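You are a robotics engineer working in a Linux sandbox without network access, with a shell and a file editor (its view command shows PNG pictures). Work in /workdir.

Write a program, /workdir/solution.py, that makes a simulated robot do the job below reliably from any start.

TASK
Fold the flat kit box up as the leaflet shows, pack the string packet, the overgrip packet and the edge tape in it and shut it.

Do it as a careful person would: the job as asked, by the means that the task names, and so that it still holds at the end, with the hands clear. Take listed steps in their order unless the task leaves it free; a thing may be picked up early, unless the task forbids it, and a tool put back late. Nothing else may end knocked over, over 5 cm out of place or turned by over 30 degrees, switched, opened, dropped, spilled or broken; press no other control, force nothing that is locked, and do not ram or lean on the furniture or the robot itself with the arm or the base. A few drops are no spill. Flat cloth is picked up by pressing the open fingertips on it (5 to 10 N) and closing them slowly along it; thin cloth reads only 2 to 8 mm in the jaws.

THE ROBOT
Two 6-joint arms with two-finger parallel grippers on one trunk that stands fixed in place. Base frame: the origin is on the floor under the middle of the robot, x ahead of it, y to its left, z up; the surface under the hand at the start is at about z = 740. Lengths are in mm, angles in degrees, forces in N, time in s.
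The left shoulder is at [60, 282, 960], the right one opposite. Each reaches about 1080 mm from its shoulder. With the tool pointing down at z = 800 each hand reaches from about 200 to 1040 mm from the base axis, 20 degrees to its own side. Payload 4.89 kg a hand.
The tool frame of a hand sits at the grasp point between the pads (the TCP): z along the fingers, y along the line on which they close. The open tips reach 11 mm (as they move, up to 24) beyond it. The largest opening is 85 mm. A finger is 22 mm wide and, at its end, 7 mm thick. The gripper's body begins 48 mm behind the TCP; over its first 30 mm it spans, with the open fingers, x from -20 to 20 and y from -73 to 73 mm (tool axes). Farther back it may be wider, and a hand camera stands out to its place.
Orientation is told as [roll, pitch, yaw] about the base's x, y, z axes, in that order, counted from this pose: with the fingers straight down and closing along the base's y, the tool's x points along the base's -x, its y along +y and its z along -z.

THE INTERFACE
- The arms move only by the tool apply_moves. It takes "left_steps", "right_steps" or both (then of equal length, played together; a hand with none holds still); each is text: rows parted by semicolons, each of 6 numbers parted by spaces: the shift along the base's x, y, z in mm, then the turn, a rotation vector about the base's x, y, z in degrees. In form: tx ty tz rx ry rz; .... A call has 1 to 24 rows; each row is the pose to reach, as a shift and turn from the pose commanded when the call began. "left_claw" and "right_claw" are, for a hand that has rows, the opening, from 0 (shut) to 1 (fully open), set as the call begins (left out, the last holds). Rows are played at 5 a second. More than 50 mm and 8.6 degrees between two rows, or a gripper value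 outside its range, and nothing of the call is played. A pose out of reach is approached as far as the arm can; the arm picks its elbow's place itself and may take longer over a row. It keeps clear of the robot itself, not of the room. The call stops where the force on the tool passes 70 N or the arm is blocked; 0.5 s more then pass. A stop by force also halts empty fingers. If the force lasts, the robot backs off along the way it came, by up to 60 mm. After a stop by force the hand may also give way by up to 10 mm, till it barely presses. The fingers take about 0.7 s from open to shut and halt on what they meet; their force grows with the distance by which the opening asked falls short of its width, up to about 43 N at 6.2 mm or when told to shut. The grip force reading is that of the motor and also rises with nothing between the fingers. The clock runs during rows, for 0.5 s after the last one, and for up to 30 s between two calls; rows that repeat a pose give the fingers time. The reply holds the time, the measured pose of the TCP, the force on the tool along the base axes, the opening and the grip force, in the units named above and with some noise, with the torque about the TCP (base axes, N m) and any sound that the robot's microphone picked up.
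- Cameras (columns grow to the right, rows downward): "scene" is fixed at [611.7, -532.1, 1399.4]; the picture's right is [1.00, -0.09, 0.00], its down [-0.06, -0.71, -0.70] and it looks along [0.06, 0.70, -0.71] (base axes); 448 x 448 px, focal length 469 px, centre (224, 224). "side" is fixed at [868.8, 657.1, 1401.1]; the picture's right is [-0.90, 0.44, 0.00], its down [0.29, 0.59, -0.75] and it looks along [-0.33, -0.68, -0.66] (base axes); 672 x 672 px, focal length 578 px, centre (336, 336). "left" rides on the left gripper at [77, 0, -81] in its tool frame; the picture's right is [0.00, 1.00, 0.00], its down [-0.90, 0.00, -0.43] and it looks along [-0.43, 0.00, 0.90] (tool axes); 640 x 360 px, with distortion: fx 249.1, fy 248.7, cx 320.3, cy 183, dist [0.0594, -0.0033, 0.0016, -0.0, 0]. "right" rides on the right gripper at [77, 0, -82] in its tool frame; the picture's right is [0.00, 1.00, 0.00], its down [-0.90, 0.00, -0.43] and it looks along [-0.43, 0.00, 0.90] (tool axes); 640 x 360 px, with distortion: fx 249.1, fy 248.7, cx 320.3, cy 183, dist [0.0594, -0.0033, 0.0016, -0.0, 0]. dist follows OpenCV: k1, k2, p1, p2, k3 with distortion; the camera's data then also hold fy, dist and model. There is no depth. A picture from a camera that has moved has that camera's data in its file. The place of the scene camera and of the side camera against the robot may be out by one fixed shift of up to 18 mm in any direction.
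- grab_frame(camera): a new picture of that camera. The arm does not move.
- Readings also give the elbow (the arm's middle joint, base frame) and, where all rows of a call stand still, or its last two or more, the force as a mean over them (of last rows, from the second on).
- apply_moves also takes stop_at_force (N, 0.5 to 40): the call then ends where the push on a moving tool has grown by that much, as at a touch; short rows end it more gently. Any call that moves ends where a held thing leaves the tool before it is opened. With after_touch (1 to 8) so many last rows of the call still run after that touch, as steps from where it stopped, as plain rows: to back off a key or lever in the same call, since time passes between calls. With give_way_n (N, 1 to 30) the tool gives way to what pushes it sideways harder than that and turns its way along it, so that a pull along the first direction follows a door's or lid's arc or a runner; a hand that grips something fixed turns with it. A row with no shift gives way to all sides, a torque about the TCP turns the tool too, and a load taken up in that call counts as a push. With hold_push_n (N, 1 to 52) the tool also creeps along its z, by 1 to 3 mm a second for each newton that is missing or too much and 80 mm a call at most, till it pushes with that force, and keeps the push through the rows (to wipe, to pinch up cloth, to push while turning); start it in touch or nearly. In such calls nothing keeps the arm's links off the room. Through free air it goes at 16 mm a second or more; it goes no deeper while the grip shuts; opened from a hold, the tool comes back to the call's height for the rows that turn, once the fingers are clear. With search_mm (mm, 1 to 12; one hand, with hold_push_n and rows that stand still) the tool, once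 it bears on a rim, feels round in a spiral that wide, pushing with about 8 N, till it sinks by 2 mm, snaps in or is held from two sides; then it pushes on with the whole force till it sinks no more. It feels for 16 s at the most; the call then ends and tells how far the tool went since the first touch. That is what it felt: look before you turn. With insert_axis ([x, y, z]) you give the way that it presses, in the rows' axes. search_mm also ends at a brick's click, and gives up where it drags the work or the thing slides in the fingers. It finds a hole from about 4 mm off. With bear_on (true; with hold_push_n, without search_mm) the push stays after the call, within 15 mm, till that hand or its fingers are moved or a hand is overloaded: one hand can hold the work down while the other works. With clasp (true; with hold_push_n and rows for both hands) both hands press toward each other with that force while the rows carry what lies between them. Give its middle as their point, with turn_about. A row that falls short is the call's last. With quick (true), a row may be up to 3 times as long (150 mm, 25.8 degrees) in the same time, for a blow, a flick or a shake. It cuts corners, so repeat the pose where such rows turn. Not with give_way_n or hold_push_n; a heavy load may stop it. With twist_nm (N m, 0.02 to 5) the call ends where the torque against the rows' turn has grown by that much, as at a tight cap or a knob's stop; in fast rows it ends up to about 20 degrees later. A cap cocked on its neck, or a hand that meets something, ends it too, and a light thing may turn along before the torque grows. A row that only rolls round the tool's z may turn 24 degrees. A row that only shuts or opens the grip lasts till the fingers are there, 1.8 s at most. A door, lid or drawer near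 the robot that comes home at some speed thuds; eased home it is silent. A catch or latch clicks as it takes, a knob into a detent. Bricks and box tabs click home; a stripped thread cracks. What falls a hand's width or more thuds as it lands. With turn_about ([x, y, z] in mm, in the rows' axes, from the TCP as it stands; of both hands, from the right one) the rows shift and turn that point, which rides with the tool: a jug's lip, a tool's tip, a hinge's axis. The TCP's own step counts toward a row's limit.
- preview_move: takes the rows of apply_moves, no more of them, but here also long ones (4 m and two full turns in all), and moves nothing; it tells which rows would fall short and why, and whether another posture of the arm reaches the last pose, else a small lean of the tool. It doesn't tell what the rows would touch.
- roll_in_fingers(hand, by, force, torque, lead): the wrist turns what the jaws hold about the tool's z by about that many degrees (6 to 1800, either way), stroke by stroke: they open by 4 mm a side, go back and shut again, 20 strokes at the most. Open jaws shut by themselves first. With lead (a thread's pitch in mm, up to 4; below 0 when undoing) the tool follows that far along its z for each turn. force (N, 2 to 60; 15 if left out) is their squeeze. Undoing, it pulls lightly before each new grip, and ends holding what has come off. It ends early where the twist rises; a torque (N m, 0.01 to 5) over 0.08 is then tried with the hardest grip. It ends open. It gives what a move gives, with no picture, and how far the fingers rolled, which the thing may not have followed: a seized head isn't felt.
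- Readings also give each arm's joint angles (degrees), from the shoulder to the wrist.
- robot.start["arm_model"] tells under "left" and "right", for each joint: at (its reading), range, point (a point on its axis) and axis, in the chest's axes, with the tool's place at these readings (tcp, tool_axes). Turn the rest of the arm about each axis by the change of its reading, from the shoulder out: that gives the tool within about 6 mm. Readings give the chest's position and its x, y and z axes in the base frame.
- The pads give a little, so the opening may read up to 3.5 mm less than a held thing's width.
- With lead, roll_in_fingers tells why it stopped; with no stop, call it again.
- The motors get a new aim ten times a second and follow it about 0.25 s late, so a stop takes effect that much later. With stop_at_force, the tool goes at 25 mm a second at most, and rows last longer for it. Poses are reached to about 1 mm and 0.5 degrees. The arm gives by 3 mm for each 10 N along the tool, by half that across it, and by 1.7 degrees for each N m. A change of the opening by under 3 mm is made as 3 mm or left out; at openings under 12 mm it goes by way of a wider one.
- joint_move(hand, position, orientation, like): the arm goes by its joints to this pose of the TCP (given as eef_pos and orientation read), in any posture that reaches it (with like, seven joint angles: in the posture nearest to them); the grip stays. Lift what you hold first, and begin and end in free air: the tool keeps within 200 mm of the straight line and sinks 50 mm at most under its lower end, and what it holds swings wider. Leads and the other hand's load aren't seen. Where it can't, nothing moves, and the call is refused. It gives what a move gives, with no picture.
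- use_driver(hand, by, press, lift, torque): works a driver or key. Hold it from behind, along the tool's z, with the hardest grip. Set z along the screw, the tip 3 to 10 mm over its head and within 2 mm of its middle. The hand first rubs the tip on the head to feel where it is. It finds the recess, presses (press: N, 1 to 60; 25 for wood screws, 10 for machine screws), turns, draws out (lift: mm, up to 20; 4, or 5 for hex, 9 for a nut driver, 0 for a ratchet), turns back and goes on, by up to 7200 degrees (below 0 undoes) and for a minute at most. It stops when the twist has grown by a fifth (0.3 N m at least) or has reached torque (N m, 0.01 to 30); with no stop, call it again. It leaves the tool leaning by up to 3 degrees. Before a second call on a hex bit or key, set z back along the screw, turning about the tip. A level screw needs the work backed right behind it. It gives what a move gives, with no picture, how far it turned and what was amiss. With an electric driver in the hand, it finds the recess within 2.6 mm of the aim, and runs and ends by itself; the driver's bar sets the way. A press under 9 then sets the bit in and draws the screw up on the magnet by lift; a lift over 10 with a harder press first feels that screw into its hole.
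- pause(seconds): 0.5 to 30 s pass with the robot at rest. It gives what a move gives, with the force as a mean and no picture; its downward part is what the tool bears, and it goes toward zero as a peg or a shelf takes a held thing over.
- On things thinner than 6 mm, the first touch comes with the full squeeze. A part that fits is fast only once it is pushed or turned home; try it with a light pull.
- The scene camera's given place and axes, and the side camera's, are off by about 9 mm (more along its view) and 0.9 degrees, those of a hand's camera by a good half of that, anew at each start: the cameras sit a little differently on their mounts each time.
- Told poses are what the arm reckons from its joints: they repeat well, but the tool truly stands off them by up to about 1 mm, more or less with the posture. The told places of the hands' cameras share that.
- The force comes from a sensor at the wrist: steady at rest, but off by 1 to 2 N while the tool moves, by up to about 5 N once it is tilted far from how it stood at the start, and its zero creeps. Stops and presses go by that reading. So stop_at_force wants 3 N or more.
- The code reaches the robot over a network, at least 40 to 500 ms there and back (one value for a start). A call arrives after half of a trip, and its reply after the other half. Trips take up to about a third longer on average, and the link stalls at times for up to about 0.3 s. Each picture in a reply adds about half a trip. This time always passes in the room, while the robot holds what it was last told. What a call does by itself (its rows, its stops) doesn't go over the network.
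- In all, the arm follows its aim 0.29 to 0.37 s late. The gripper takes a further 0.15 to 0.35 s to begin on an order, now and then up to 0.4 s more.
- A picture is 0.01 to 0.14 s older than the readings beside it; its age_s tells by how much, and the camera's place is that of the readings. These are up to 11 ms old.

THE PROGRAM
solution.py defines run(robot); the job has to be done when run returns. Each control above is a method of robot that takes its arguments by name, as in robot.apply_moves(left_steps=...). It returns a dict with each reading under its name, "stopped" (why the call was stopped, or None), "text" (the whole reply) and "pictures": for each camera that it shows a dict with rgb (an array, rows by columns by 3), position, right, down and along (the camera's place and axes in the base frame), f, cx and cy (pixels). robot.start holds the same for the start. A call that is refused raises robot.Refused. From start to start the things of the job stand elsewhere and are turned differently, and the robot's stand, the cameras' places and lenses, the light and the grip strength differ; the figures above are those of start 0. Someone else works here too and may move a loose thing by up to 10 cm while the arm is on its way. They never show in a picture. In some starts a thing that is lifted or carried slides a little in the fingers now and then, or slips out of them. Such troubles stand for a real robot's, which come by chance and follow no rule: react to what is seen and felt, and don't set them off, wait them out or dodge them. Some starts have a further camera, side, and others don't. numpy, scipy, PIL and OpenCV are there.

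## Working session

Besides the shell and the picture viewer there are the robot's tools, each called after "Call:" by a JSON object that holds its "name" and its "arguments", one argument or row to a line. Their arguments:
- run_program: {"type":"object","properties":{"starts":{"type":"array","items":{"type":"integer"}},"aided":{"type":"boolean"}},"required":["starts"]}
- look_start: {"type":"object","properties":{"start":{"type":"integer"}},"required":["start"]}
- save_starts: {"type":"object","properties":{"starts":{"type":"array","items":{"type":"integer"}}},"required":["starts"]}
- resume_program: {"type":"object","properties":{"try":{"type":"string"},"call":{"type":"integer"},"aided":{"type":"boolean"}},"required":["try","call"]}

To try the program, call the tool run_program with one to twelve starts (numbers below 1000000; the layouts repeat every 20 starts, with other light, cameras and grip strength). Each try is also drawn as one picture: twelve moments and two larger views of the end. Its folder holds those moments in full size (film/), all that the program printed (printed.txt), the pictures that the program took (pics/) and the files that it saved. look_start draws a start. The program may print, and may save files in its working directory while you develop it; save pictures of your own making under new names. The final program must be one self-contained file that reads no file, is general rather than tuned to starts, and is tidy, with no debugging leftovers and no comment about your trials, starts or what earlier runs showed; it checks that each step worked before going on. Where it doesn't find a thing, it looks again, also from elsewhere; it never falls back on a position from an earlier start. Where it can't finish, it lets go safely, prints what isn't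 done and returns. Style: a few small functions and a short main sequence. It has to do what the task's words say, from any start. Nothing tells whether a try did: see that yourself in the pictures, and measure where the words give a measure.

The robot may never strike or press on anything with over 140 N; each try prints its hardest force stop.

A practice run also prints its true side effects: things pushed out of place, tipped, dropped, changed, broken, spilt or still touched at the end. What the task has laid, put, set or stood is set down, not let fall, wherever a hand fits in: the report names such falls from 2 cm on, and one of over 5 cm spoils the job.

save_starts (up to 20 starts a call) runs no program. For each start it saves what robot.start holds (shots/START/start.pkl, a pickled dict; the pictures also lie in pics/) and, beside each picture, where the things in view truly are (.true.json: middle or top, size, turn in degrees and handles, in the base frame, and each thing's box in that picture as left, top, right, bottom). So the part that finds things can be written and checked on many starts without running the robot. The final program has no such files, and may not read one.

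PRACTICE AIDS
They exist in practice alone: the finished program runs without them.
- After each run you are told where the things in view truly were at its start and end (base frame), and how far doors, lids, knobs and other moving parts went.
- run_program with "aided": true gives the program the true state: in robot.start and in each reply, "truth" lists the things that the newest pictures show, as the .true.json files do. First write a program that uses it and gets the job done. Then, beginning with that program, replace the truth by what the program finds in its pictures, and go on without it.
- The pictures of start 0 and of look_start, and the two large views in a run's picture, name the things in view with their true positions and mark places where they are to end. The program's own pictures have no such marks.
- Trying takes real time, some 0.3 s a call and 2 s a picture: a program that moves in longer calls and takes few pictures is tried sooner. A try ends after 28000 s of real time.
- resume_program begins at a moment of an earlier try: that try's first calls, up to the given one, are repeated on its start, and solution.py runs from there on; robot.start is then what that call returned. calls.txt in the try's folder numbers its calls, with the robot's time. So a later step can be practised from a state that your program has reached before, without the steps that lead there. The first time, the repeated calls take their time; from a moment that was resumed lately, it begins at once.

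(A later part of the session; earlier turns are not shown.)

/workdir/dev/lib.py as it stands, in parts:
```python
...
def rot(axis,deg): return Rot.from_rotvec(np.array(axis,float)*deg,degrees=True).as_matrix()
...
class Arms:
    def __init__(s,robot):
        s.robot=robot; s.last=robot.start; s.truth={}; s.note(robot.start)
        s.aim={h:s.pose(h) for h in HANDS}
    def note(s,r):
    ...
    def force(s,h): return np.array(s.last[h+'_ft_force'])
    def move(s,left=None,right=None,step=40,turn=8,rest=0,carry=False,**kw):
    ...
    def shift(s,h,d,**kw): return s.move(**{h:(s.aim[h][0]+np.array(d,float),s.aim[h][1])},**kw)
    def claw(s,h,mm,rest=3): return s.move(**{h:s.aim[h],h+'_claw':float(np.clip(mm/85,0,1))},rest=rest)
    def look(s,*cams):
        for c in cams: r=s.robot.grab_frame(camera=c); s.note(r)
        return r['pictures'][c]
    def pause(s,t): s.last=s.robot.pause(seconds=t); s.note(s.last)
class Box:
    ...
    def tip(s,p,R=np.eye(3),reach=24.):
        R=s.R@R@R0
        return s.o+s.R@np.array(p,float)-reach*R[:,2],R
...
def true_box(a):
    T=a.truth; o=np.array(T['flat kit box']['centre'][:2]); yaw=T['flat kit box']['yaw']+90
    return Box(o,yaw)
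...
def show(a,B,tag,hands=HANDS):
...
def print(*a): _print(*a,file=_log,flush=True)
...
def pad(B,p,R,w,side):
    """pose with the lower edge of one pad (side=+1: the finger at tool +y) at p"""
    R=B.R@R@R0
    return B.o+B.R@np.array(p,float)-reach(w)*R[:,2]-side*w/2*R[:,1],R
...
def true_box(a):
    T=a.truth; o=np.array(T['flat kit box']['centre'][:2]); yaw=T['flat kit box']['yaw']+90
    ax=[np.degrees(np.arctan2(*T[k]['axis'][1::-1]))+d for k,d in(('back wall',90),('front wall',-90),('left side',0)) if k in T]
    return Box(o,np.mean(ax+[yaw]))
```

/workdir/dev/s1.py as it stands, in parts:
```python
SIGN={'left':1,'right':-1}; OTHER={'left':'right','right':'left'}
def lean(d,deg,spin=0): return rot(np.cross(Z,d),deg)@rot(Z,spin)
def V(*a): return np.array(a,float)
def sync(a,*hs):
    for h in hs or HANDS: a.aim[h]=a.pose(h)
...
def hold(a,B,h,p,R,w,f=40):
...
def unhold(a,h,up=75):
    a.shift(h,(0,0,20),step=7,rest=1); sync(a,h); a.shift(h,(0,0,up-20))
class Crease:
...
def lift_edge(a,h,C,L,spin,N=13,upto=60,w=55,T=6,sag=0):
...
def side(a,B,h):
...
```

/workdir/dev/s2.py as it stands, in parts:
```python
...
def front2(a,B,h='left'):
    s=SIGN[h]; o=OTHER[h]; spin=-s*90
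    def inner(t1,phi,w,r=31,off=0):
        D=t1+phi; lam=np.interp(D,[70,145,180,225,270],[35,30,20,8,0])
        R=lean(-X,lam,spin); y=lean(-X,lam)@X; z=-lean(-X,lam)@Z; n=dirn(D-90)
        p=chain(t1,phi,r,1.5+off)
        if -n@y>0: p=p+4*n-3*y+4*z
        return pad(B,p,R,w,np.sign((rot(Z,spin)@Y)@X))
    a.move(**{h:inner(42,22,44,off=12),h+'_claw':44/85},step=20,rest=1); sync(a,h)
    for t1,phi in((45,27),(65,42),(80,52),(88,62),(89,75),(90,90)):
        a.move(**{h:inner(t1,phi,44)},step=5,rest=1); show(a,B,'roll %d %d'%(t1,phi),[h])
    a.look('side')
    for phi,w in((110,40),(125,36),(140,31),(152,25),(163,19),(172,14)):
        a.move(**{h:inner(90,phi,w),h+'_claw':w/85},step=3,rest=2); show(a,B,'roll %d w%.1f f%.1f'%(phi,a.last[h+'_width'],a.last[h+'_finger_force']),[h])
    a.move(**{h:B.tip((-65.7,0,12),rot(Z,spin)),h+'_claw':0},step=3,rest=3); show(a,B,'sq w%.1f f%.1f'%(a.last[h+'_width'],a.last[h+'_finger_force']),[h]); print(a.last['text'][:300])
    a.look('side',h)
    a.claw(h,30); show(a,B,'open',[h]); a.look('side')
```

View /workdir/start0/pics/000_side.png

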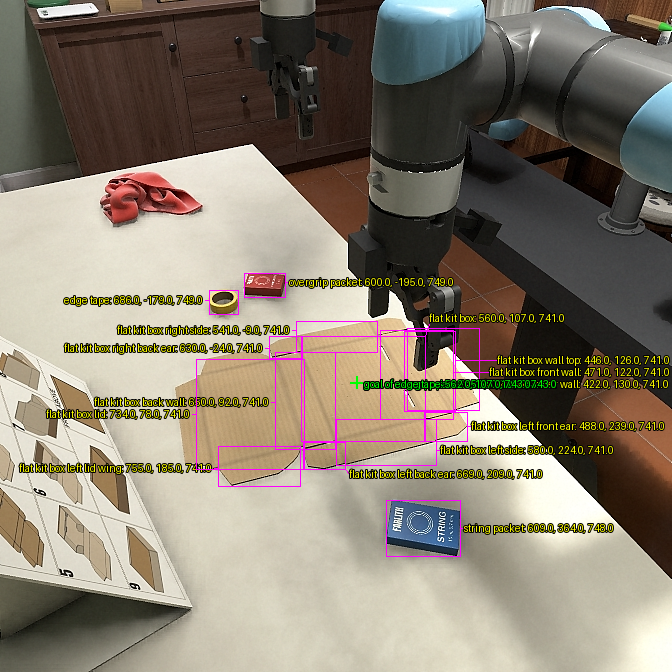

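```bash
cd /workdir; python - <<'E'
s=open('dev/s2.py').read()
s=s.replace("""    a.move(**{h:inner(42,22,44,off=12),h+'_claw':44/85},step=20,rest=1); sync(a,h)
    for t1,phi in((45,27),""","""    q=inner(40,27,44,off=30)
    a.move(**{h:[(q[0]+50*Z,q[1]),q],h+'_claw':44/85},step=20,rest=1); sync(a,h)
    for t1,phi in((45,30),""")
open('dev/s2.py','w').write(s)
E
cat > dev/e5.py <<'E'
def run(robot):
    a=Arms(robot); a.last=robot.pause(seconds=0.5); sync(a); a.look('side'); B=true_box(a); print(B.o,B.yaw)
    front2(a,B)
E
sed -i "s/s.aim={h:s.pose(h) for h in HANDS}/s.last=s.last if 'left_eef_pos' in s.last else robot.pause(seconds=0.5); s.aim={h:s.pose(h) for h in HANDS}/" dev/lib.py
./mk s1 s2 e5
```

```text
(no output)
```

Call:
{"name": "resume_program", "arguments": {
  "try": "runs/013_start0",
  "call": 119,
  "aided": true
}}

```text
start 0: the program ran to its end; ended at 328 s after 21 calls; force stops 0; side effects: kit box is still touched; kit box front is still touched; kit box roll is still touched; kit box inner is still touched; picture: runs/014_start0/film.png
truly, at the start (base frame, mm): flat kit box middle [560.0, 107.0, 741.0], turned -99.0 degrees; string packet middle [609.0, 364.0, 748.0], turned -127.0 degrees; flat kit box inside top [562.0, 107.0, 743.0], turned -99.0 degrees; overgrip packet middle [600.0, -195.0, 749.0], turned -121.0 degrees; edge tape middle [686.0, -179.0, 749.0], turned -91.0 degrees; flat kit box left side middle [580.0, 224.0, 741.0], turned to 0.0 degrees (shut 90.0, open 0.0); flat kit box left back ear middle [669.0, 209.0, 741.0], turned to 0.0 degrees (shut 90.0, open 0.0); flat kit box left front ear middle [488.0, 239.0, 741.0], turned to -0.0 degrees (shut 90.0, open 0.0); flat kit box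 left lid wing middle [755.0, 185.0, 741.0], turned to 0.0 degrees (shut 90.0, open 0.0); flat kit box back wall middle [650.0, 92.0, 741.0], turned to -0.0 degrees (shut 90.0, open 0.0); flat kit box front wall middle [471.0, 122.0, 741.0], turned to -0.0 degrees (shut 90.0, open 0.0); flat kit box wall top middle [446.0, 126.0, 741.0], turned to -0.0 degrees (shut 90.0, open 0.0); flat kit box right side middle [541.0, -9.0, 741.0], turned to 0.0 degrees (shut 90.0, open 0.0); flat kit box lid middle [734.0, 78.0, 741.0], turned to 0.0 degrees (shut 90.0, open 0.0); flat kit box right back ear middle [630.0, -24.0, 741.0], turned to 0.0 degrees (shut 90.0, open 0.0); flat kit box inner wall middle [422.0, 130.0, 741.0], turned to 0.0 degrees (shut 90.0, open 0.0)
truly, at the end (base frame, mm): flat kit box middle [563.0, 108.0, 741.0], turned -100.0 degrees; string packet middle [609.0, 364.0, 748.0], turned -127.0 degrees; flat kit box inside top [564.0, 108.0, 743.0], turned -100.0 degrees; overgrip packet middle [600.0, -195.0, 749.0], turned -121.0 degrees; edge tape middle [686.0, -179.0, 749.0], turned -91.0 degrees; flat kit box wall top middle [484.0, 122.0, 787.0], turned to 12.8 degrees (shut 90.0, open 0.0); flat kit box inner wall middle [505.0, 118.0, 794.0], turned to 81.5 degrees (shut 90.0, open 0.0); flat kit box front wall middle [489.0, 121.0, 763.0], turned to 76.2 degrees (shut 90.0, open 0.0); flat kit box right back ear middle [614.0, 21.0, 768.0], turned to 89.5 degrees (shut 90.0, open 0.0); flat kit box left front ear middle [510.0, 193.0, 768.0], turned to 88.2 degrees (shut 90.0, open 0.0); flat kit box right side middle [545.0, 8.0, 763.0], turned to 77.1 degrees (shut 90.0, open 0.0); flat kit box back wall middle [652.0, 93.0, 741.0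], turned to 0.2 degrees (shut 90.0, open 0.0); flat kit box right front ear middle [485.0, 46.0, 768.0], turned to 90.1 degrees (shut 90.0, open 0.0); flat kit box left back ear middle [641.0, 173.0, 768.0], turned to 87.7 degrees (shut 90.0, open 0.0); flat kit box left side middle [580.0, 208.0, 763.0], turned to 77.3 degrees (shut 90.0, open 0.0); flat kit box lid middle [736.0, 78.0, 742.0], turned to -0.1 degrees (shut 90.0, open 0.0)
truly, parts that move: flat kit box left side turns from 90 (shut) to 0 (open) degrees: 0 at the start, 0 to 77.4 on the way, 77.3 at the end; flat kit box left back ear turns from 90 (shut) to 0 (open) degrees: 0 at the start, 0 to 87.8 on the way, 87.7 at the end; flat kit box left front ear turns from 90 (shut) to 0 (open) degrees: -0 at the start, -0 to 91.5 on the way, 88.2 at the end; flat kit box left lid wing turns from 90 (shut) to 0 (open) degrees: 0 at the start, 0 to 0 on the way, 0 at the end; flat kit box back wall turns from 90 (shut) to 0 (open) degrees: -0 at the start, -0 to 0.2 on the way, 0.2 at the end; flat kit box front wall turns from 90 (shut) to 0 (open) degrees: -0 at the start, -0.1 to 90.4 on the way, 76.2 at the end; flat kit box wall top turns from 90 (shut) to 0 (open) degrees: -0 at the start, -0 to 24.3 on the way, 12.8 at the end; flat kit box right side turns from 90 (shut) to 0 (open) degrees: 0 at the start, 0 to 77.2 on the way, 77.1 at the end
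```

```bash
cd /workdir; ./lg
```

```text
runs/014_start0
[562. 109. 740.] -9.807730965277877
roll 45 30 t292 l (-132.5 0.6 46.7) F(-0.6 0.5 -0.9) | LS=77.3 RS=77.1 LFE=88.1 RFE=90.1 LBE=87.8 RBE=89.5 FW=49.7 WT=9.7 IW=18.1 [562.0, 109.0, 741.0] -100.0 
roll 65 42 t295 l (-101.2 0.4 59.9) F(-1.3 -0.5 -1.5) | FW=71 WT=11.8 IW=20.4 
roll 80 52 t297 l (-76.3 0.6 59.1) F(-2.2 -0.5 0.3) | FW=86.8 WT=14.5 IW=24 
roll 88 62 t299 l (-61.2 0.6 56.0) F(-1.7 0.0 6.3) | FW=81.4 WT=20 IW=33.7 
roll 89 75 t302 l (-57.2 0.5 51.5) F(-6.0 1.0 7.3) | FW=84.3 WT=17.9 IW=31.5 
roll 90 90 t304 l (-55.4 0.3 44.2) F(-10.6 0.6 9.0) | FW=87 WT=14.5 IW=30.4 
roll 110 w45.0 f8.1 t307 l (-56.2 0.1 37.6) F(-16.4 0.3 15.7) | LFE=91.5 RFE=91.5 FW=90.4 WT=10.7 IW=26.9 [562.0, 108.0, 741.0] -100.0 
roll 125 w44.0 f15.2 t309 l (-57.8 0.1 36.3) F(-20.7 2.9 27.5) | LFE=90 RFE=90.1 FW=89.4 IW=30.3 
roll 140 w44.3 f16.5 t311 l (-60.1 0.2 33.6) F(-20.2 3.5 32.1) | LFE=88.2 FW=84.8 WT=14.7 IW=38.3 
roll 152 w45.3 f20.2 t312 l (-61.3 -0.1 30.1) F(-18.2 2.8 31.7) | FW=81.9 IW=47.2 
roll 163 w45.9 f20.6 t314 l (-62.8 0.2 26.8) F(-14.7 2.7 29.4) | FW=79.7 IW=55.4 
roll 172 w46.5 f19.7 t316 l (-64.5 0.1 23.9) F(-11.5 2.6 25.8) | FW=77.2 IW=63.5 
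sq w37.5 f21.5 t318 l (-67.8 -0.0 18.1) F(-13.6 1.7 19.5) | WT=13.3 IW=78.9 
time_s: 318.4
left_eef_pos: [495.0, 120.6, 782.1]
left_orientation: [0.4, -0.1, -99.6]
left_ft_force: [-13.1, 4.0, 19.5]
left_mean force: [-10.89, 2.4, 21.04]
left_ft_torque: [0.0, 0.04, -0.01]
left_width: 37.5
left_finger_force: 21.5
left_joint angles: [19.8, 25.6, 0.0, 119.1, 145.1, 89.9, -79.8]
l
open t327 l (-69.4 0.0 18.0) F(-3.6 0.9 0.5) | FW=76.2 IW=81.5 [563.0, 108.0, 741.0] -100.0 
```

```bash
cd /workdir; ls runs/014_start0/pics runs/014_start0/film; python - <<'E'
from tools import *
fs=sorted(glob.glob('runs/014_start0/pics/*side.png'))
ims=[Image.open(f).convert('RGB').crop((280,280,500,500)).resize((600,600),Image.LANCZOS) for f in fs]
Image.fromarray(np.vstack([np.hstack([np.array(i) for i in ims[:2]]),np.hstack([np.array(i) for i in ims[2:4]])])).save('pics/t.png')
E
```

```text
runs/014_start0/film:
00_230s.png
01_244s.png
02_244s.png
03_257s.png
04_272s.png
05_272s.png
06_287s.png
07_287s.png
08_302s.png
09_318s.png
10_318s.png
11_328s.png

runs/014_start0/pics:
158_side.json
158_side.png
167_side.json
167_side.png
176_side.json
176_side.png
177_left.json
177_left.png
179_side.json
179_side.png
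```

View /workdir/pics/t.png

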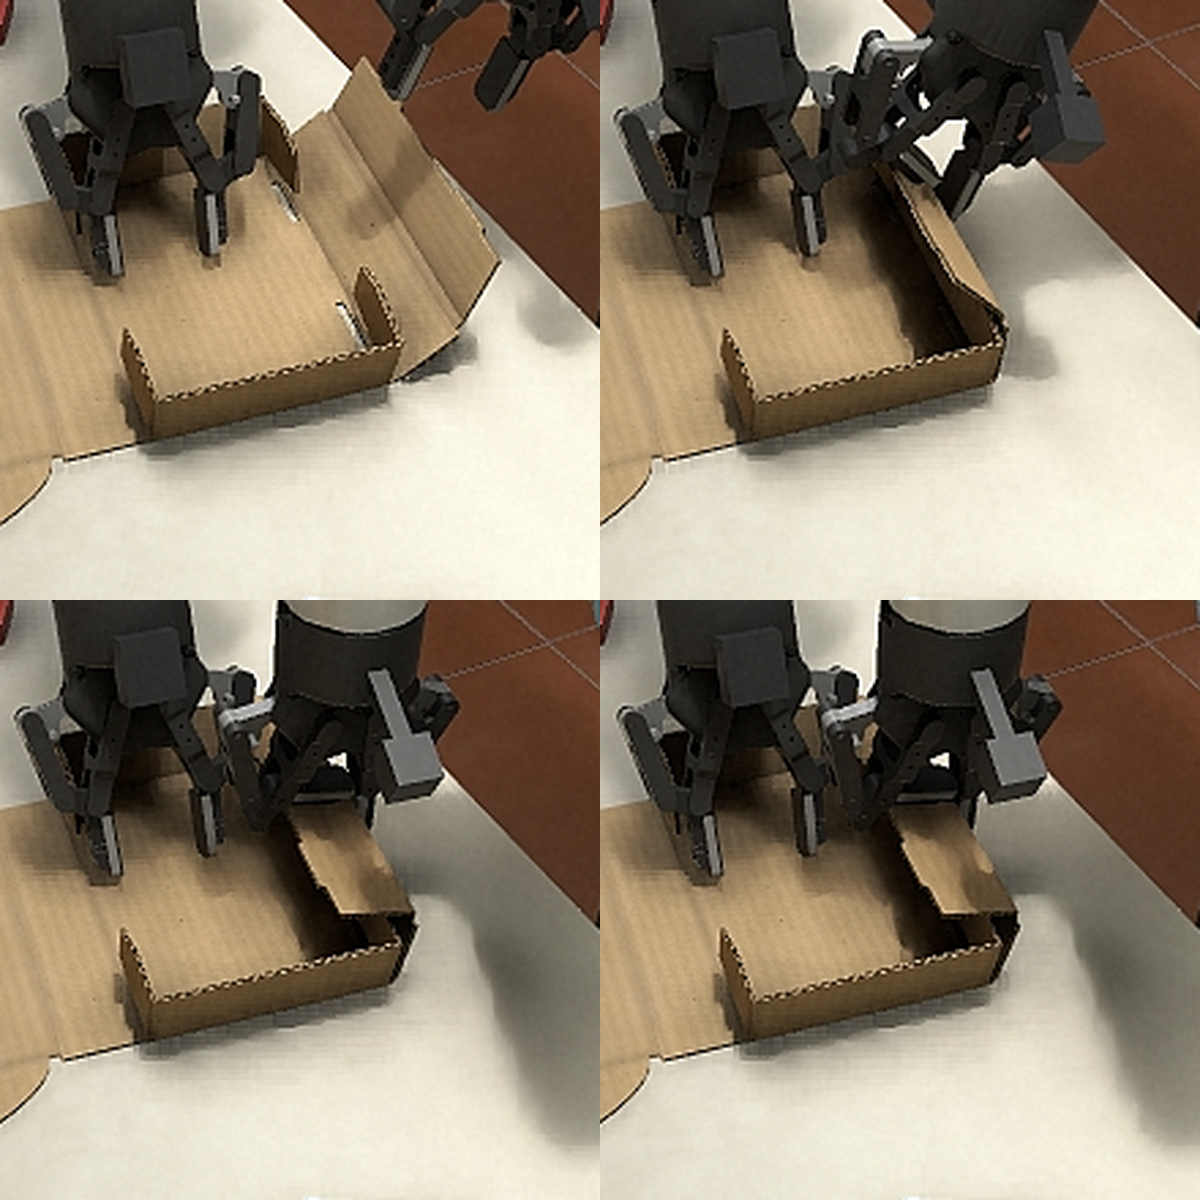

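```bash
cd /workdir
cat > dev/s2.py <<'E'
def dirn(t): return V(-np.cos(np.radians(t)),0,np.sin(np.radians(t)))
def chain(t1,phi,r,n=0,split=0.4):
    return V(-69,0,1.5)+43*dirn(t1)+6.7*dirn(t1+phi*split)+r*dirn(t1+phi)+n*dirn(t1+phi-90)
def ball(B,c,R):
    """closed fingertip, seen along tool x as a disc of radius 5.5 round c"""
    return B.tip(c,R,24-5.)
def front1(a,B,h='left'):
    s=SIGN[h]; o=OTHER[h]; spin=-s*90
    a.move(**{h:B.tip((-160,s*60,110))})
    hold(a,B,o,(25,-s*20,3),lean(-s*Y,28,s*90),50,35)
    C=Crease(B,(-114.5,0,1.5),-X)
    lift_edge(a,h,C,44,spin,N=13,upto=70,sag=0.01)
def front1b(a,B,h='left'):
    s=SIGN[h]; o=OTHER[h]; spin=-s*90
    R=lean(-X,30,spin)
    a.move(**{h:ball(B,V(-178,0,40),R),h+'_claw':0},rest=2)
    a.move(**{h:[ball(B,V(-175,0,8),R),ball(B,V(-152,0,8),R)]},step=8,rest=1); show(a,B,'under',[h])
    for t1,phi,r in((10,36,32),(25,44,32),(45,48,32),(65,48,32),(85,52,32),(90,70,32),(90,90,32),(90,105,32),(90,120,32),(88,135,32)):
        a.move(**{h:ball(B,chain(t1,phi,r,7),lean(-X,np.interp(t1+phi,[140,220],[30,0]),spin))},step=6,rest=1); show(a,B,'up %d %d'%(t1,phi),[h])
    a.look('side')
    for t1,phi,r in((88,110,32),(85,85,32),(70,70,32),(50,60,32),(40,55,32)):
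        a.move(**{h:ball(B,chain(t1,phi,r,7),lean(-X,np.interp(t1+phi,[140,220],[30,0]),spin))},step=10,rest=1); show(a,B,'back %d %d'%(t1,phi),[h])
    a.look('side')
def front2(a,B,h='left'):
    s=SIGN[h]; o=OTHER[h]; spin=-s*90
    def inner(t1,phi,w,r=31,off=0):
        D=t1+phi; lam=np.interp(D,[70,145,180,225,270],[42,42,30,15,0])
        R=lean(-X,lam,spin); y=lean(-X,lam)@X; z=-lean(-X,lam)@Z; n=dirn(D-90)
        p=chain(t1,phi,r,1.5+off)
        if -n@y>0: p=p+4*n-3*y+4*z
        return pad(B,p,R,w,np.sign((rot(Z,spin)@Y)@X))
    a.shift(h,B.R@V(-30,0,10))
    a.move(**{h:inner(45,60,48,36,off=15),h+'_claw':48/85},step=20,rest=2); sync(a,h)
    for t1,phi,r in((55,62,36),(70,66,35),(85,72,34),(90,80,33),(90,90,32)):
        a.move(**{h:inner(t1,phi,48,r)},step=5,rest=1); show(a,B,'roll %d %d'%(t1,phi),[h])
    a.look('side')
    for phi,w in((105,42),(120,37),(135,31),(150,24),(162,18),(172,14)):
        a.move(**{h:inner(90,phi,w,30),h+'_claw':w/85},step=3,rest=2); show(a,B,'roll %d w%.1f f%.1f'%(phi,a.last[h+'_width'],a.last[h+'_finger_force']),[h])
    a.look('side')
    a.move(**{h:B.tip((-65.7,0,12),rot(Z,spin)),h+'_claw':0},step=3,rest=3); show(a,B,'sq w%.1f f%.1f'%(a.last[h+'_width'],a.last[h+'_finger_force']),[h]); print(a.last['text'][:100],'...',a.last['text'][-200:])
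    a.look('side',h)
    a.claw(h,30); show(a,B,'open',[h]); a.look('side')
E
cat > dev/e5.py <<'E'
def run(robot):
    a=Arms(robot); a.look('side'); B=true_box(a); print(B.o,B.yaw)
    front1b(a,B); front2(a,B)
E
./mk s1 s2 e5
```

```text
(no output)
```

Call:
{"name": "resume_program", "arguments": {
  "try": "runs/013_start0",
  "call": 112,
  "aided": true
}}

```text
start 0: the program ran to its end; ended at 335 s after 41 calls; force stops 0; side effects: kit box is still touched; kit box inner is still touched; picture: runs/015_start0/film.png
truly, at the start (base frame, mm): flat kit box middle [560.0, 107.0, 741.0], turned -99.0 degrees; string packet middle [609.0, 364.0, 748.0], turned -127.0 degrees; flat kit box inside top [562.0, 107.0, 743.0], turned -99.0 degrees; overgrip packet middle [600.0, -195.0, 749.0], turned -121.0 degrees; edge tape middle [686.0, -179.0, 749.0], turned -91.0 degrees; flat kit box left side middle [580.0, 224.0, 741.0], turned to 0.0 degrees (shut 90.0, open 0.0); flat kit box left back ear middle [669.0, 209.0, 741.0], turned to 0.0 degrees (shut 90.0, open 0.0); flat kit box left front ear middle [488.0, 239.0, 741.0], turned to -0.0 degrees (shut 90.0, open 0.0); flat kit box left lid wing middle [755.0, 185.0, 741.0], turned to 0.0 degrees (shut 90.0, open 0.0); flat kit box back wall middle [650.0, 92.0, 741.0], turned to -0.0 degrees (shut 90.0, open 0.0); flat kit box front wall middle [471.0, 122.0, 741.0], turned to -0.0 degrees (shut 90.0, open 0.0); flat kit box wall top middle [446.0, 126.0, 741.0], turned to -0.0 degrees (shut 90.0, open 0.0); flat kit box right side middle [541.0, -9.0, 741.0], turned to 0.0 degrees (shut 90.0, open 0.0); flat kit box lid middle [734.0, 78.0, 741.0], turned to 0.0 degrees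 (shut 90.0, open 0.0); flat kit box right back ear middle [630.0, -24.0, 741.0], turned to 0.0 degrees (shut 90.0, open 0.0); flat kit box inner wall middle [422.0, 130.0, 741.0], turned to 0.0 degrees (shut 90.0, open 0.0)
truly, at the end (base frame, mm): flat kit box middle [565.0, 108.0, 741.0], turned -100.0 degrees; string packet middle [609.0, 364.0, 748.0], turned -127.0 degrees; flat kit box inside top [567.0, 108.0, 743.0], turned -100.0 degrees; overgrip packet middle [600.0, -195.0, 749.0], turned -121.0 degrees; edge tape middle [686.0, -179.0, 749.0], turned -91.0 degrees; flat kit box wall top middle [499.0, 120.0, 787.0], turned to 45.5 degrees (shut 90.0, open 0.0); flat kit box inner wall middle [509.0, 118.0, 770.0], turned to 112.0 degrees (shut 90.0, open 0.0); flat kit box front wall middle [497.0, 120.0, 763.0], turned to 88.4 degrees (shut 90.0, open 0.0); flat kit box right back ear middle [617.0, 25.0, 763.0], turned to 89.5 degrees (shut 90.0, open 0.0); flat kit box right side middle [548.0, 12.0, 763.0], turned to 88.3 degrees (shut 90.0, open 0.0); flat kit box back wall middle [655.0, 92.0, 741.0], turned to 0.2 degrees (shut 90.0, open 0.0); flat kit box left back ear middle [644.0, 168.0, 763.0], turned to 87.7 degrees (shut 90.0, open 0.0); flat kit box left side middle [582.0, 203.0, 763.0], turned to 88.4 degrees (shut 90.0, open 0.0); flat kit box lid middle [739.0, 77.0, 742.0], turned to -0.2 degrees (shut 90.0, open 0.0); flat kit box right lid wing middle [723.0, -30.0, 742.0], turned to 0.0 degrees (shut 90.0, open 0.0); flat kit box left lid wing middle [760.0, 183.0, 742.0], turned to 0.0 degrees (shut 90.0, open 0.0)
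truly, parts that move: flat kit box left side turns from 90 (shut) to 0 (open) degrees: 0 at the start, 0 to 89.1 on the way, 88.4 at the end; flat kit box left back ear turns from 90 (shut) to 0 (open) degrees: 0 at the start, 0 to 87.8 on the way, 87.7 at the end; flat kit box left front ear turns from 90 (shut) to 0 (open) degrees: -0 at the start, -0 to 90.8 on the way, 89.4 at the end; flat kit box left lid wing turns from 90 (shut) to 0 (open) degrees: 0 at the start, 0 to 0 on the way, 0 at the end; flat kit box back wall turns from 90 (shut) to 0 (open) degrees: -0 at the start, -0 to 0.2 on the way, 0.2 at the end; flat kit box front wall turns from 90 (shut) to 0 (open) degrees: -0 at the start, -0.1 to 90.7 on the way, 88.4 at the end; flat kit box wall top turns from 90 (shut) to 0 (open) degrees: -0 at the start, -0 to 57.4 on the way, 45.5 at the end; flat kit box right side turns from 90 (shut) to 0 (open) degrees: 0 at the start, 0 to 89.1 on the way, 88.3 at the end
```

```bash
cd /workdir; ./lg
```

```text
runs/015_start0
[562. 108. 740.] -9.807730965277877
under t273 l (-148.9 0.3 2.9) F(-0.4 0.2 -0.8) | LS=77.3 RS=77.1 LFE=88.1 RFE=90.1 LBE=87.8 RBE=89.5 FW=3.1 WT=11.5 IW=21.1 [566.0, 107.0, 741.0] -100.0 
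up 10 36 t275 l (-141.9 0.4 24.9) F(-0.5 -0.3 -2.6) | FW=12.2 WT=15.3 IW=25.5 
up 25 44 t277 l (-128.3 0.4 46.9) F(-1.4 -0.6 -2.8) | FW=26.6 WT=17 IW=27.6 
up 45 48 t279 l (-105.4 0.7 65.9) F(-1.6 -0.3 -1.4) | FW=45 IW=28.7 
up 65 48 t281 l (-79.3 0.4 74.7) F(-1.9 -0.3 -1.0) | FW=63.4 
up 85 52 t283 l (-52.7 0.2 74.1) F(-10.2 -0.3 3.6) | FW=83.8 IW=26.9 
up 90 70 t285 l (-45.1 0.1 72.3) F(-31.3 4.9 27.1) | LFE=90.8 FW=89.1 IW=25.7 
up 90 90 t287 l (-33.6 -0.4 57.1) F(-9.6 0.5 12.3) | LFE=85.3 RFE=87.4 FW=74.5 WT=40.3 IW=54.9 [567.0, 107.0, 741.0] -100.0 
up 90 105 t289 l (-31.7 -0.3 50.5) F(-7.1 -0.5 18.6) | LS=79.2 RS=79.3 FW=75.9 WT=27 IW=76.8 
up 90 120 t290 l (-30.3 -0.3 37.5) F(3.2 -1.9 6.1) | LS=85.4 RS=85.4 LFE=88 FW=79.1 WT=33.1 IW=87.2 
up 88 135 t292 l (-31.6 -0.3 30.6) F(11.2 -0.9 6.1) | LS=87.3 RS=87.3 RFE=88.6 FW=81.7 WT=30.3 IW=98.7 [566.0, 107.0, 741.0] -100.0 
back 88 110 t294 l (-32.6 0.5 41.4) F(0.2 0.2 -0.8) | LS=85.1 RS=85.1 FW=78.6 WT=31.3 IW=87.5 
back 85 85 t297 l (-36.8 0.2 57.1) F(0.2 0.2 -0.6) |  
back 70 70 t299 l (-59.3 0.9 69.3) F(0.9 -0.3 -0.6) |  
back 50 60 t301 l (-91.0 0.0 68.2) F(0.6 -0.2 -0.4) |  
back 40 55 t302 l (-106.2 0.4 62.4) F(1.1 0.4 -0.3) |  
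roll 55 62 t308 l (-98.9 0.0 54.4) F(-0.2 -0.6 -0.9) |  
roll 70 66 t310 l (-76.9 0.2 53.2) F(-0.0 -0.4 -0.8) |  
roll 85 72 t313 l (-56.8 -0.3 47.8) F(-0.1 -0.4 -0.2) |  [566.0, 108.0, 741.0] -100.0 
roll 90 80 t314 l (-51.1 -0.3 41.9) F(0.1 -0.1 -0.5) |  
roll 90 90 t316 l (-52.0 -0.5 36.6) F(0.5 -0.1 -0.6) |  
roll 105 w41.5 f0.0 t318 l (-53.1 0.1 32.0) F(0.2 -0.3 -0.3) |  
roll 120 w36.9 f1.2 t320 l (-53.5 -0.1 29.7) F(-0.4 0.7 2.9) | FW=81 WT=32.2 
roll 135 w31.3 f2.5 t323 l (-55.1 -0.3 23.9) F(2.8 -0.0 3.9) | LS=87.1 RS=87.1 LFE=88.9 FW=84.5 WT=34.2 IW=100.1 
roll 150 w24.8 f2.0 t325 l (-57.2 0.1 20.9) F(4.3 0.9 2.8) | LS=88.2 RS=88.2 FW=87.4 WT=35.2 IW=112.7 
roll 162 w18.3 f2.7 t326 l (-60.2 -0.2 18.0) F(5.7 0.6 1.3) | RFE=89.6 FW=90 IW=125.8 
roll 172 w15.5 f4.3 t328 l (-61.4 -0.2 17.4) F(9.0 -1.2 0.8) | WT=39.4 IW=127.3 
sq w9.3 f42.6 t330 l (-62.9 -0.1 15.4) F(8.6 -0.8 9.1) | LFE=89.9 WT=56.7 IW=122.5 [565.0, 108.0, 741.0] -100.0 
time_s: 330.4
left_eef_pos: [500.0, 118.6, 779.4]
left_orientation: [0.0, 0.0, -100.0]
left_ft_force ... [322.9, -288.1, 1266.9]
left joints allow a turn about the tool's z of: [90.0, -250.0]
chest position: [-0.6, -0.2, 959.9]
chest axes: [[1.0, 0.0, 0.0006], [0.0, 1.0, 0.0002], [-0.0006, -0.0002, 1.0]]
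open t335 l (-63.1 -0.2 16.5) F(2.0 0.6 2.1) | FW=88.4 WT=45.5 IW=112 
```

```bash
cd /workdir; cat > crop <<'E'
#!/usr/bin/env python3
# crop RUN glob x0 y0 x1 y1 [size] [cols]
import sys; from tools import *
fs=sorted(glob.glob(glob.glob('runs/%s*'%sys.argv[1])[0]+'/'+sys.argv[2])); box=list(map(int,sys.argv[3:7])); S=int(sys.argv[7]) if len(sys.argv)>7 else 440; cols=int(sys.argv[8]) if len(sys.argv)>8 else 3
print([f.split('/')[-1] for f in fs])
ims=[np.array(Image.open(f).convert('RGB').crop(box).resize((S,int(S*(box[3]-box[1])/(box[2]-box[0]))),Image.LANCZOS)) for f in fs]
cols=min(cols,len(ims))
while len(ims)%cols: ims.append(ims[0]*0)
Image.fromarray(np.vstack([np.hstack(ims[i:i+cols]) for i in range(0,len(ims),cols)])).save('pics/t.png')
E
chmod +x crop; ./crop 015 'pics/*side.png' 300 290 490 480 400 4
```

```text
['148_side.png', '163_side.png', '169_side.png', '178_side.png', '187_side.png', '189_side.png', '192_side.png']
```

View /workdir/pics/t.png

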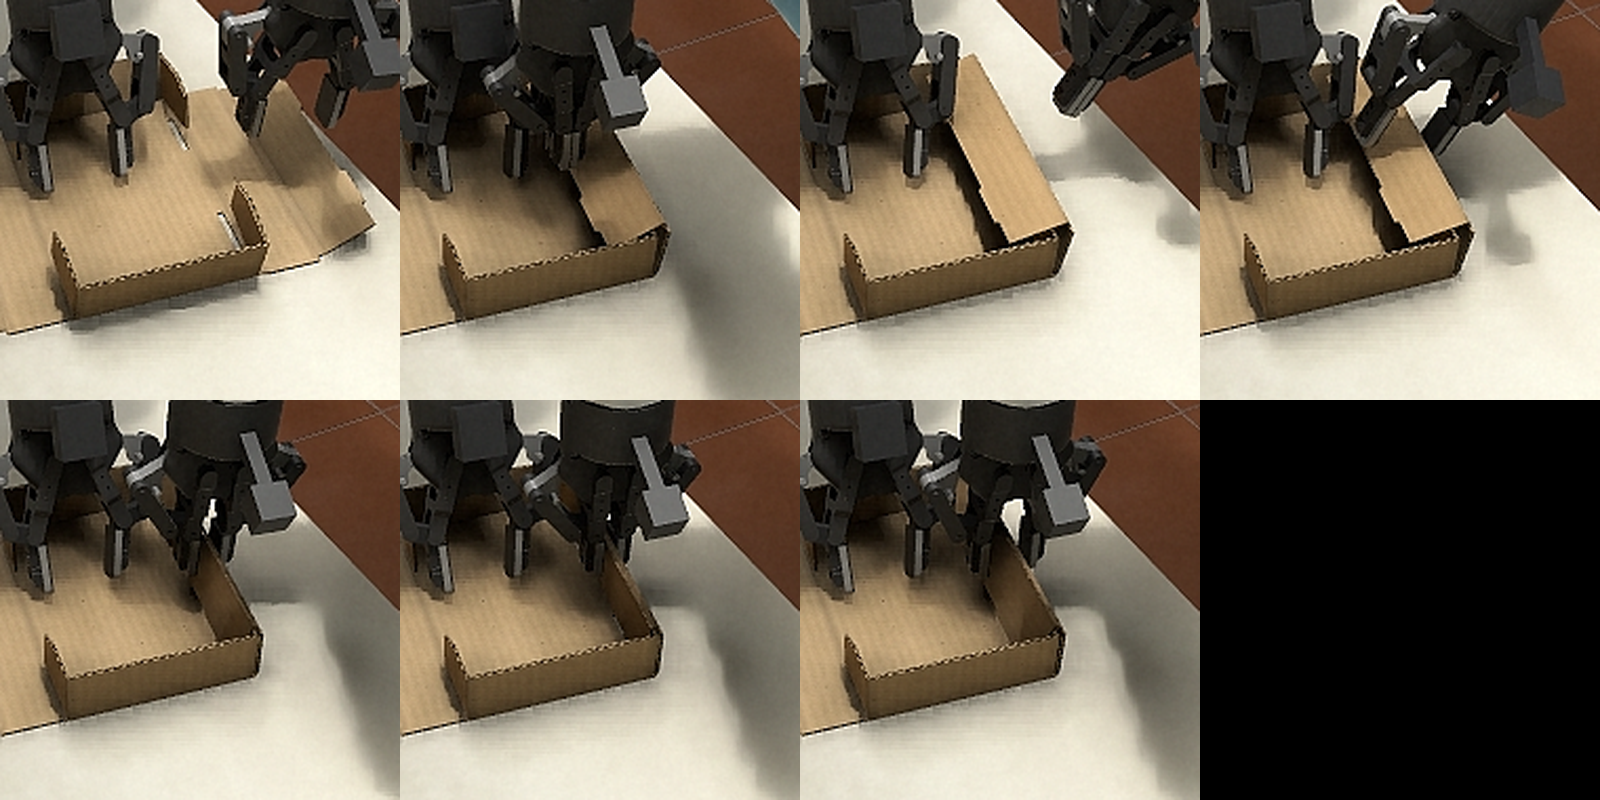

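```bash
cd /workdir; tail -12 runs/015_start0/calls.txt; cat > dev/e5.py <<'E'
def run(robot):
    a=Arms(robot); a.look('side'); B=true_box(a); print(B.o,B.yaw); h='left'; R=rot(Z,-90)
    a.move(**{h:B.tip((-65.7,0,22),R),h+'_claw':20/85},step=3,rest=2); show(a,B,'up',[h])
    a.claw(h,0); show(a,B,'sq w%.1f f%.1f'%(a.last[h+'_width'],a.last[h+'_finger_force']),[h])
    for z in (19,16,13,10,7,4):
        a.move(**{h:B.tip((-65.7,0,z),R)},step=3,rest=2); show(a,B,'down %d w%.1f f%.1f'%(z,a.last[h+'_width'],a.last[h+'_finger_force']),[h]); print(a.last['text'].split('time_s')[0],a.last['text'].split('chest axes')[1][65:])
        if a.force(h)[2]>45: break
    a.look('side')
    a.claw(h,30); show(a,B,'open',[h]); a.shift(h,(0,0,70)); show(a,B,'away',[h]); a.look('side',h)
E
./mk s1 s2 e5
```

```text
142 319.5 s apply_moves
143 321.5 s apply_moves
144 323.3 s apply_moves
145 324.8 s apply_moves
146 326.4 s apply_moves
147 328.1 s apply_moves
148 328.4 s grab_frame
149 330.4 s apply_moves
150 330.7 s grab_frame
151 331.2 s grab_frame
152 334.6 s apply_moves
153 334.9 s grab_frame
```

Call:
{"name": "resume_program", "arguments": {
  "try": "runs/015_start0",
  "call": 149,
  "aided": true
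}}

```text
start 0: the program ran to its end; ended at 351 s after 14 calls; force stops 0; side effects: kit box is still touched; picture: runs/016_start0/film.png
truly, at the start (base frame, mm): flat kit box middle [560.0, 107.0, 741.0], turned -99.0 degrees; string packet middle [609.0, 364.0, 748.0], turned -127.0 degrees; flat kit box inside top [562.0, 107.0, 743.0], turned -99.0 degrees; overgrip packet middle [600.0, -195.0, 749.0], turned -121.0 degrees; edge tape middle [686.0, -179.0, 749.0], turned -91.0 degrees; flat kit box left side middle [580.0, 224.0, 741.0], turned to 0.0 degrees (shut 90.0, open 0.0); flat kit box left back ear middle [669.0, 209.0, 741.0], turned to 0.0 degrees (shut 90.0, open 0.0); flat kit box left front ear middle [488.0, 239.0, 741.0], turned to -0.0 degrees (shut 90.0, open 0.0); flat kit box left lid wing middle [755.0, 185.0, 741.0], turned to 0.0 degrees (shut 90.0, open 0.0); flat kit box back wall middle [650.0, 92.0, 741.0], turned to -0.0 degrees (shut 90.0, open 0.0); flat kit box front wall middle [471.0, 122.0, 741.0], turned to -0.0 degrees (shut 90.0, open 0.0); flat kit box wall top middle [446.0, 126.0, 741.0], turned to -0.0 degrees (shut 90.0, open 0.0); flat kit box right side middle [541.0, -9.0, 741.0], turned to 0.0 degrees (shut 90.0, open 0.0); flat kit box lid middle [734.0, 78.0, 741.0], turned to 0.0 degrees (shut 90.0, open 0.0); flat kit box right back ear middle [630.0, -24.0, 741.0], turned to 0.0 degrees (shut 90.0, open 0.0); flat kit box inner wall middle [422.0, 130.0, 741.0], turned to 0.0 degrees (shut 90.0, open 0.0)
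truly, at the end (base frame, mm): flat kit box middle [564.0, 108.0, 741.0], turned -100.0 degrees; string packet middle [609.0, 364.0, 748.0], turned -127.0 degrees; flat kit box inside top [566.0, 108.0, 743.0], turned -100.0 degrees; overgrip packet middle [600.0, -195.0, 749.0], turned -121.0 degrees; edge tape middle [686.0, -179.0, 749.0], turned -91.0 degrees; flat kit box inner wall middle [489.0, 121.0, 790.0], turned to 72.4 degrees (shut 90.0, open 0.0); flat kit box wall top middle [470.0, 124.0, 779.0], turned to 33.8 degrees (shut 90.0, open 0.0); flat kit box right back ear middle [616.0, 20.0, 768.0], turned to 89.4 degrees (shut 90.0, open 0.0); flat kit box right side middle [547.0, 8.0, 763.0], turned to 77.2 degrees (shut 90.0, open 0.0); flat kit box front wall middle [483.0, 122.0, 759.0], turned to 52.3 degrees (shut 90.0, open 0.0); flat kit box back wall middle [654.0, 92.0, 741.0], turned to 0.2 degrees (shut 90.0, open 0.0); flat kit box left front ear middle [511.0, 193.0, 768.0], turned to 87.2 degrees (shut 90.0, open 0.0); flat kit box right front ear middle [486.0, 46.0, 768.0], turned to 87.3 degrees (shut 90.0, open 0.0); flat kit box left back ear middle [643.0, 173.0, 768.0], turned to 87.7 degrees (shut 90.0, open 0.0); flat kit box left side middle [582.0, 208.0, 763.0], turned to 77.4 degrees (shut 90.0, open 0.0); flat kit box lid middle [738.0, 78.0, 742.0], turned to -0.2 degrees (shut 90.0, open 0.0)
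truly, parts that move: flat kit box left side turns from 90 (shut) to 0 (open) degrees: 0 at the start, 0 to 89.1 on the way, 77.4 at the end; flat kit box left back ear turns from 90 (shut) to 0 (open) degrees: 0 at the start, 0 to 87.8 on the way, 87.7 at the end; flat kit box left front ear turns from 90 (shut) to 0 (open) degrees: -0 at the start, -0 to 90.8 on the way, 87.2 at the end; flat kit box left lid wing turns from 90 (shut) to 0 (open) degrees: 0 at the start, 0 to 0 on the way, 0 at the end; flat kit box back wall turns from 90 (shut) to 0 (open) degrees: -0 at the start, -0 to 0.2 on the way, 0.2 at the end; flat kit box front wall turns from 90 (shut) to 0 (open) degrees: -0 at the start, -0 to 90.7 on the way, 52.3 at the end; flat kit box wall top turns from 90 (shut) to 0 (open) degrees: -0 at the start, -0 to 60.3 on the way, 33.8 at the end; flat kit box right side turns from 90 (shut) to 0 (open) degrees: 0 at the start, 0 to 89.1 on the way, 77.2 at the end
```

```bash
cd /workdir; ./lg;  ./crop 016 'pics/*side.png' 300 290 490 480 400 4
```

```text
runs/016_start0
[565. 108. 740.] -9.880848819725792
up t333 l (-67.7 0.4 17.3) F(4.1 0.4 -0.9) | LS=88.7 RS=88.6 LFE=89.7 RFE=89.7 LBE=87.7 RBE=89.5 FW=90.1 WT=48.5 IW=121 [565.0, 108.0, 741.0] -100.0 
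sq w9.3 f43.0 t335 l (-66.7 0.5 16.7) F(8.7 -0.3 -0.2) | WT=56.8 IW=122.3 
down 19 w9.3 f43.0 t337 l (-66.8 0.4 16.6) F(7.0 1.2 5.4) |  
 ]]
down 16 w9.3 f42.4 t338 l (-66.8 0.5 16.6) F(2.0 1.1 13.9) | WT=58.3 IW=121 
 ]]
down 13 w9.3 f42.6 t340 l (-66.8 0.4 16.5) F(0.7 2.5 19.9) |  
 
down 10 w9.3 f42.9 t342 l (-66.8 0.4 16.4) F(-1.3 2.7 27.1) | WT=59.2 IW=120.1 [564.0, 108.0, 741.0] -100.0 
 ]]
down 7 w9.3 f42.6 t343 l (-66.8 0.3 16.3) F(-2.7 3.2 32.5) |  [565.0, 108.0, 741.0] -100.0 
 ]]
down 4 w9.3 f42.5 t345 l (-66.8 0.3 16.2) F(-4.7 0.8 41.1) |  
 ]]
open t349 l (-66.5 0.2 16.6) F(2.2 0.1 2.4) | FW=88.2 WT=49.2 IW=107.9 
away t350 l (-68.9 0.5 69.4) F(0.3 0.6 -0.4) | LS=77.5 RS=77.2 LFE=87.2 RFE=87.3 FW=52.3 WT=33.8 IW=72.4 [564.0, 108.0, 741.0] -100.0 
['191_side.png', '200_side.png', '204_side.png']
```

```bash
cd /workdir
cat > dev/s2.py <<'E'
def dirn(t): return V(-np.cos(np.radians(t)),0,np.sin(np.radians(t)))
def chain(t1,phi,r,n=0,v=0,split=0.35):
    return V(-69,v,1.5)+43*dirn(t1)+6.7*dirn(t1+phi*split)+r*dirn(t1+phi)+n*dirn(t1+phi-90)
def ball(B,c,R):
    """closed fingertip, seen along tool x as a disc of radius 5.5 round c"""
    return B.tip(c,R,24-5.)
def said(a): 
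    t=a.last['text']; return [l for l in t.split('\n') if 'click' in l or 'sound' in l or 'heard' in l]
def front1(a,B,h='left'):
    s=SIGN[h]; o=OTHER[h]; spin=-s*90
    a.move(**{h:B.tip((-160,s*60,110))})
    hold(a,B,o,(48,-s*10,3),lean(-s*Y,15,s*90),32,35)
    C=Crease(B,(-114.5,0,1.5),-X)
    lift_edge(a,h,C,44,spin,N=13,upto=90,sag=0.01)
def front1b(a,B,h='left'):
    s=SIGN[h]; o=OTHER[h]; spin=-s*90; v=s*10
    R=lean(-X,22,spin)
    a.move(**{h:ball(B,V(-175,v,75),R)},rest=0)
    a.move(**{h:ball(B,V(-175,v,40),R),h+'_claw':0},rest=2)
    a.move(**{h:[ball(B,V(-165,v,9),R),ball(B,V(-150,v,9),R)]},step=8,rest=1); show(a,B,'under',[h])
    for t1,phi,r in((5,48,26),(20,50,30),(45,50,32),(65,50,32),(85,52,32),(90,70,32),(90,90,32),(88,105,32),(86,120,32),(84,140,32)):
        a.move(**{h:ball(B,chain(t1,phi,r,7,v),lean(-X,np.interp(t1+phi,[140,220],[22,0]),spin))},step=6,rest=1); show(a,B,'up %d %d'%(t1,phi),[h])
    a.look('side')
    for t1,phi,r in((86,110,32),(85,85,32),(70,70,32),(50,60,32),(35,55,32)):
        a.move(**{h:ball(B,chain(t1,phi,r,7,v),lean(-X,np.interp(t1+phi,[140,220],[22,0]),spin))},step=10,rest=1); show(a,B,'back %d %d'%(t1,phi),[h])
    a.look('side')
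def front2(a,B,h='left'):
    s=SIGN[h]; o=OTHER[h]; spin=-s*90; v=s*45
    def inner(t1,phi,w,r=31,off=0):
        D=t1+phi; lam=np.interp(D,[180,225,270],[25,15,0])
        R=lean(-X,lam,spin); y=lean(-X,lam)@X; z=-lean(-X,lam)@Z; n=dirn(D-90)
        p=chain(t1,phi,r,1.5+off,v)
        if -n@y>0: p=p+4*n-3*y+4*z
        return pad(B,p,R,w,np.sign((rot(Z,spin)@Y)@X))
    a.shift(h,B.R@V(-20,0,5))
    a.move(**{h:inner(45,65,48,36,off=15),h+'_claw':48/85},step=20,rest=2); sync(a,h)
    for t1,phi,r in((55,70,36),(70,74,35),(85,78,34),(90,90,32)):
        a.move(**{h:inner(t1,phi,48,r)},step=5,rest=1); show(a,B,'roll %d %d'%(t1,phi),[h])
    a.look('side')
    for phi,w in((105,42),(120,37),(135,31),(150,24),(162,18),(172,14)):
        a.move(**{h:inner(90,phi,w,30),h+'_claw':w/85},step=3,rest=2); show(a,B,'roll %d w%.1f f%.1f'%(phi,a.last[h+'_width'],a.last[h+'_finger_force']),[h])
    a.move(**{h:B.tip((-65,v,12),rot(Z,spin)),h+'_claw':11/85},step=3,rest=3); show(a,B,'sq w%.1f f%.1f'%(a.last[h+'_width'],a.last[h+'_finger_force']),[h])
    a.look('side')
def front3(a,B,h='left'):
    s=SIGN[h]; o=OTHER[h]
    unhold(a,o,85); show(a,B,'unheld')
    R=lean(-s*Y,12,s*90)
    a.move(**{o:B.tip((-64,-s*55,85),R),o+'_claw':0},rest=2); sync(a,o)
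    for z in (54,50,47,44,41,38,35):
        a.move(**{o:B.tip((-64,-s*55,z),R)},step=8,rest=2); show(a,B,'press %d w%.1f f%.1f'%(z,a.last[h+'_width'],a.last[h+'_finger_force'])); print(said(a))
        if a.force(o)[2]>40: break
    a.look('side')
    a.claw(h,0); show(a,B,'shut w%.1f'%a.last[h+'_width']); print(said(a))
    a.claw(h,25); show(a,B,'open w%.1f'%a.last[h+'_width']); print(said(a))
    a.shift(o,(0,0,50),step=10); sync(a); a.shift(h,(0,0,70),step=15); show(a,B,'away'); a.look('side',h)
E
cat > dev/e5.py <<'E'
def run(robot):
    a=Arms(robot); a.look('side'); B=true_box(a); print(B.o,B.yaw)
    front1(a,B); front1b(a,B); B=true_box(a); front2(a,B); front3(a,B)
E
./mk s1 s2 e5
```

```text
(no output)
```

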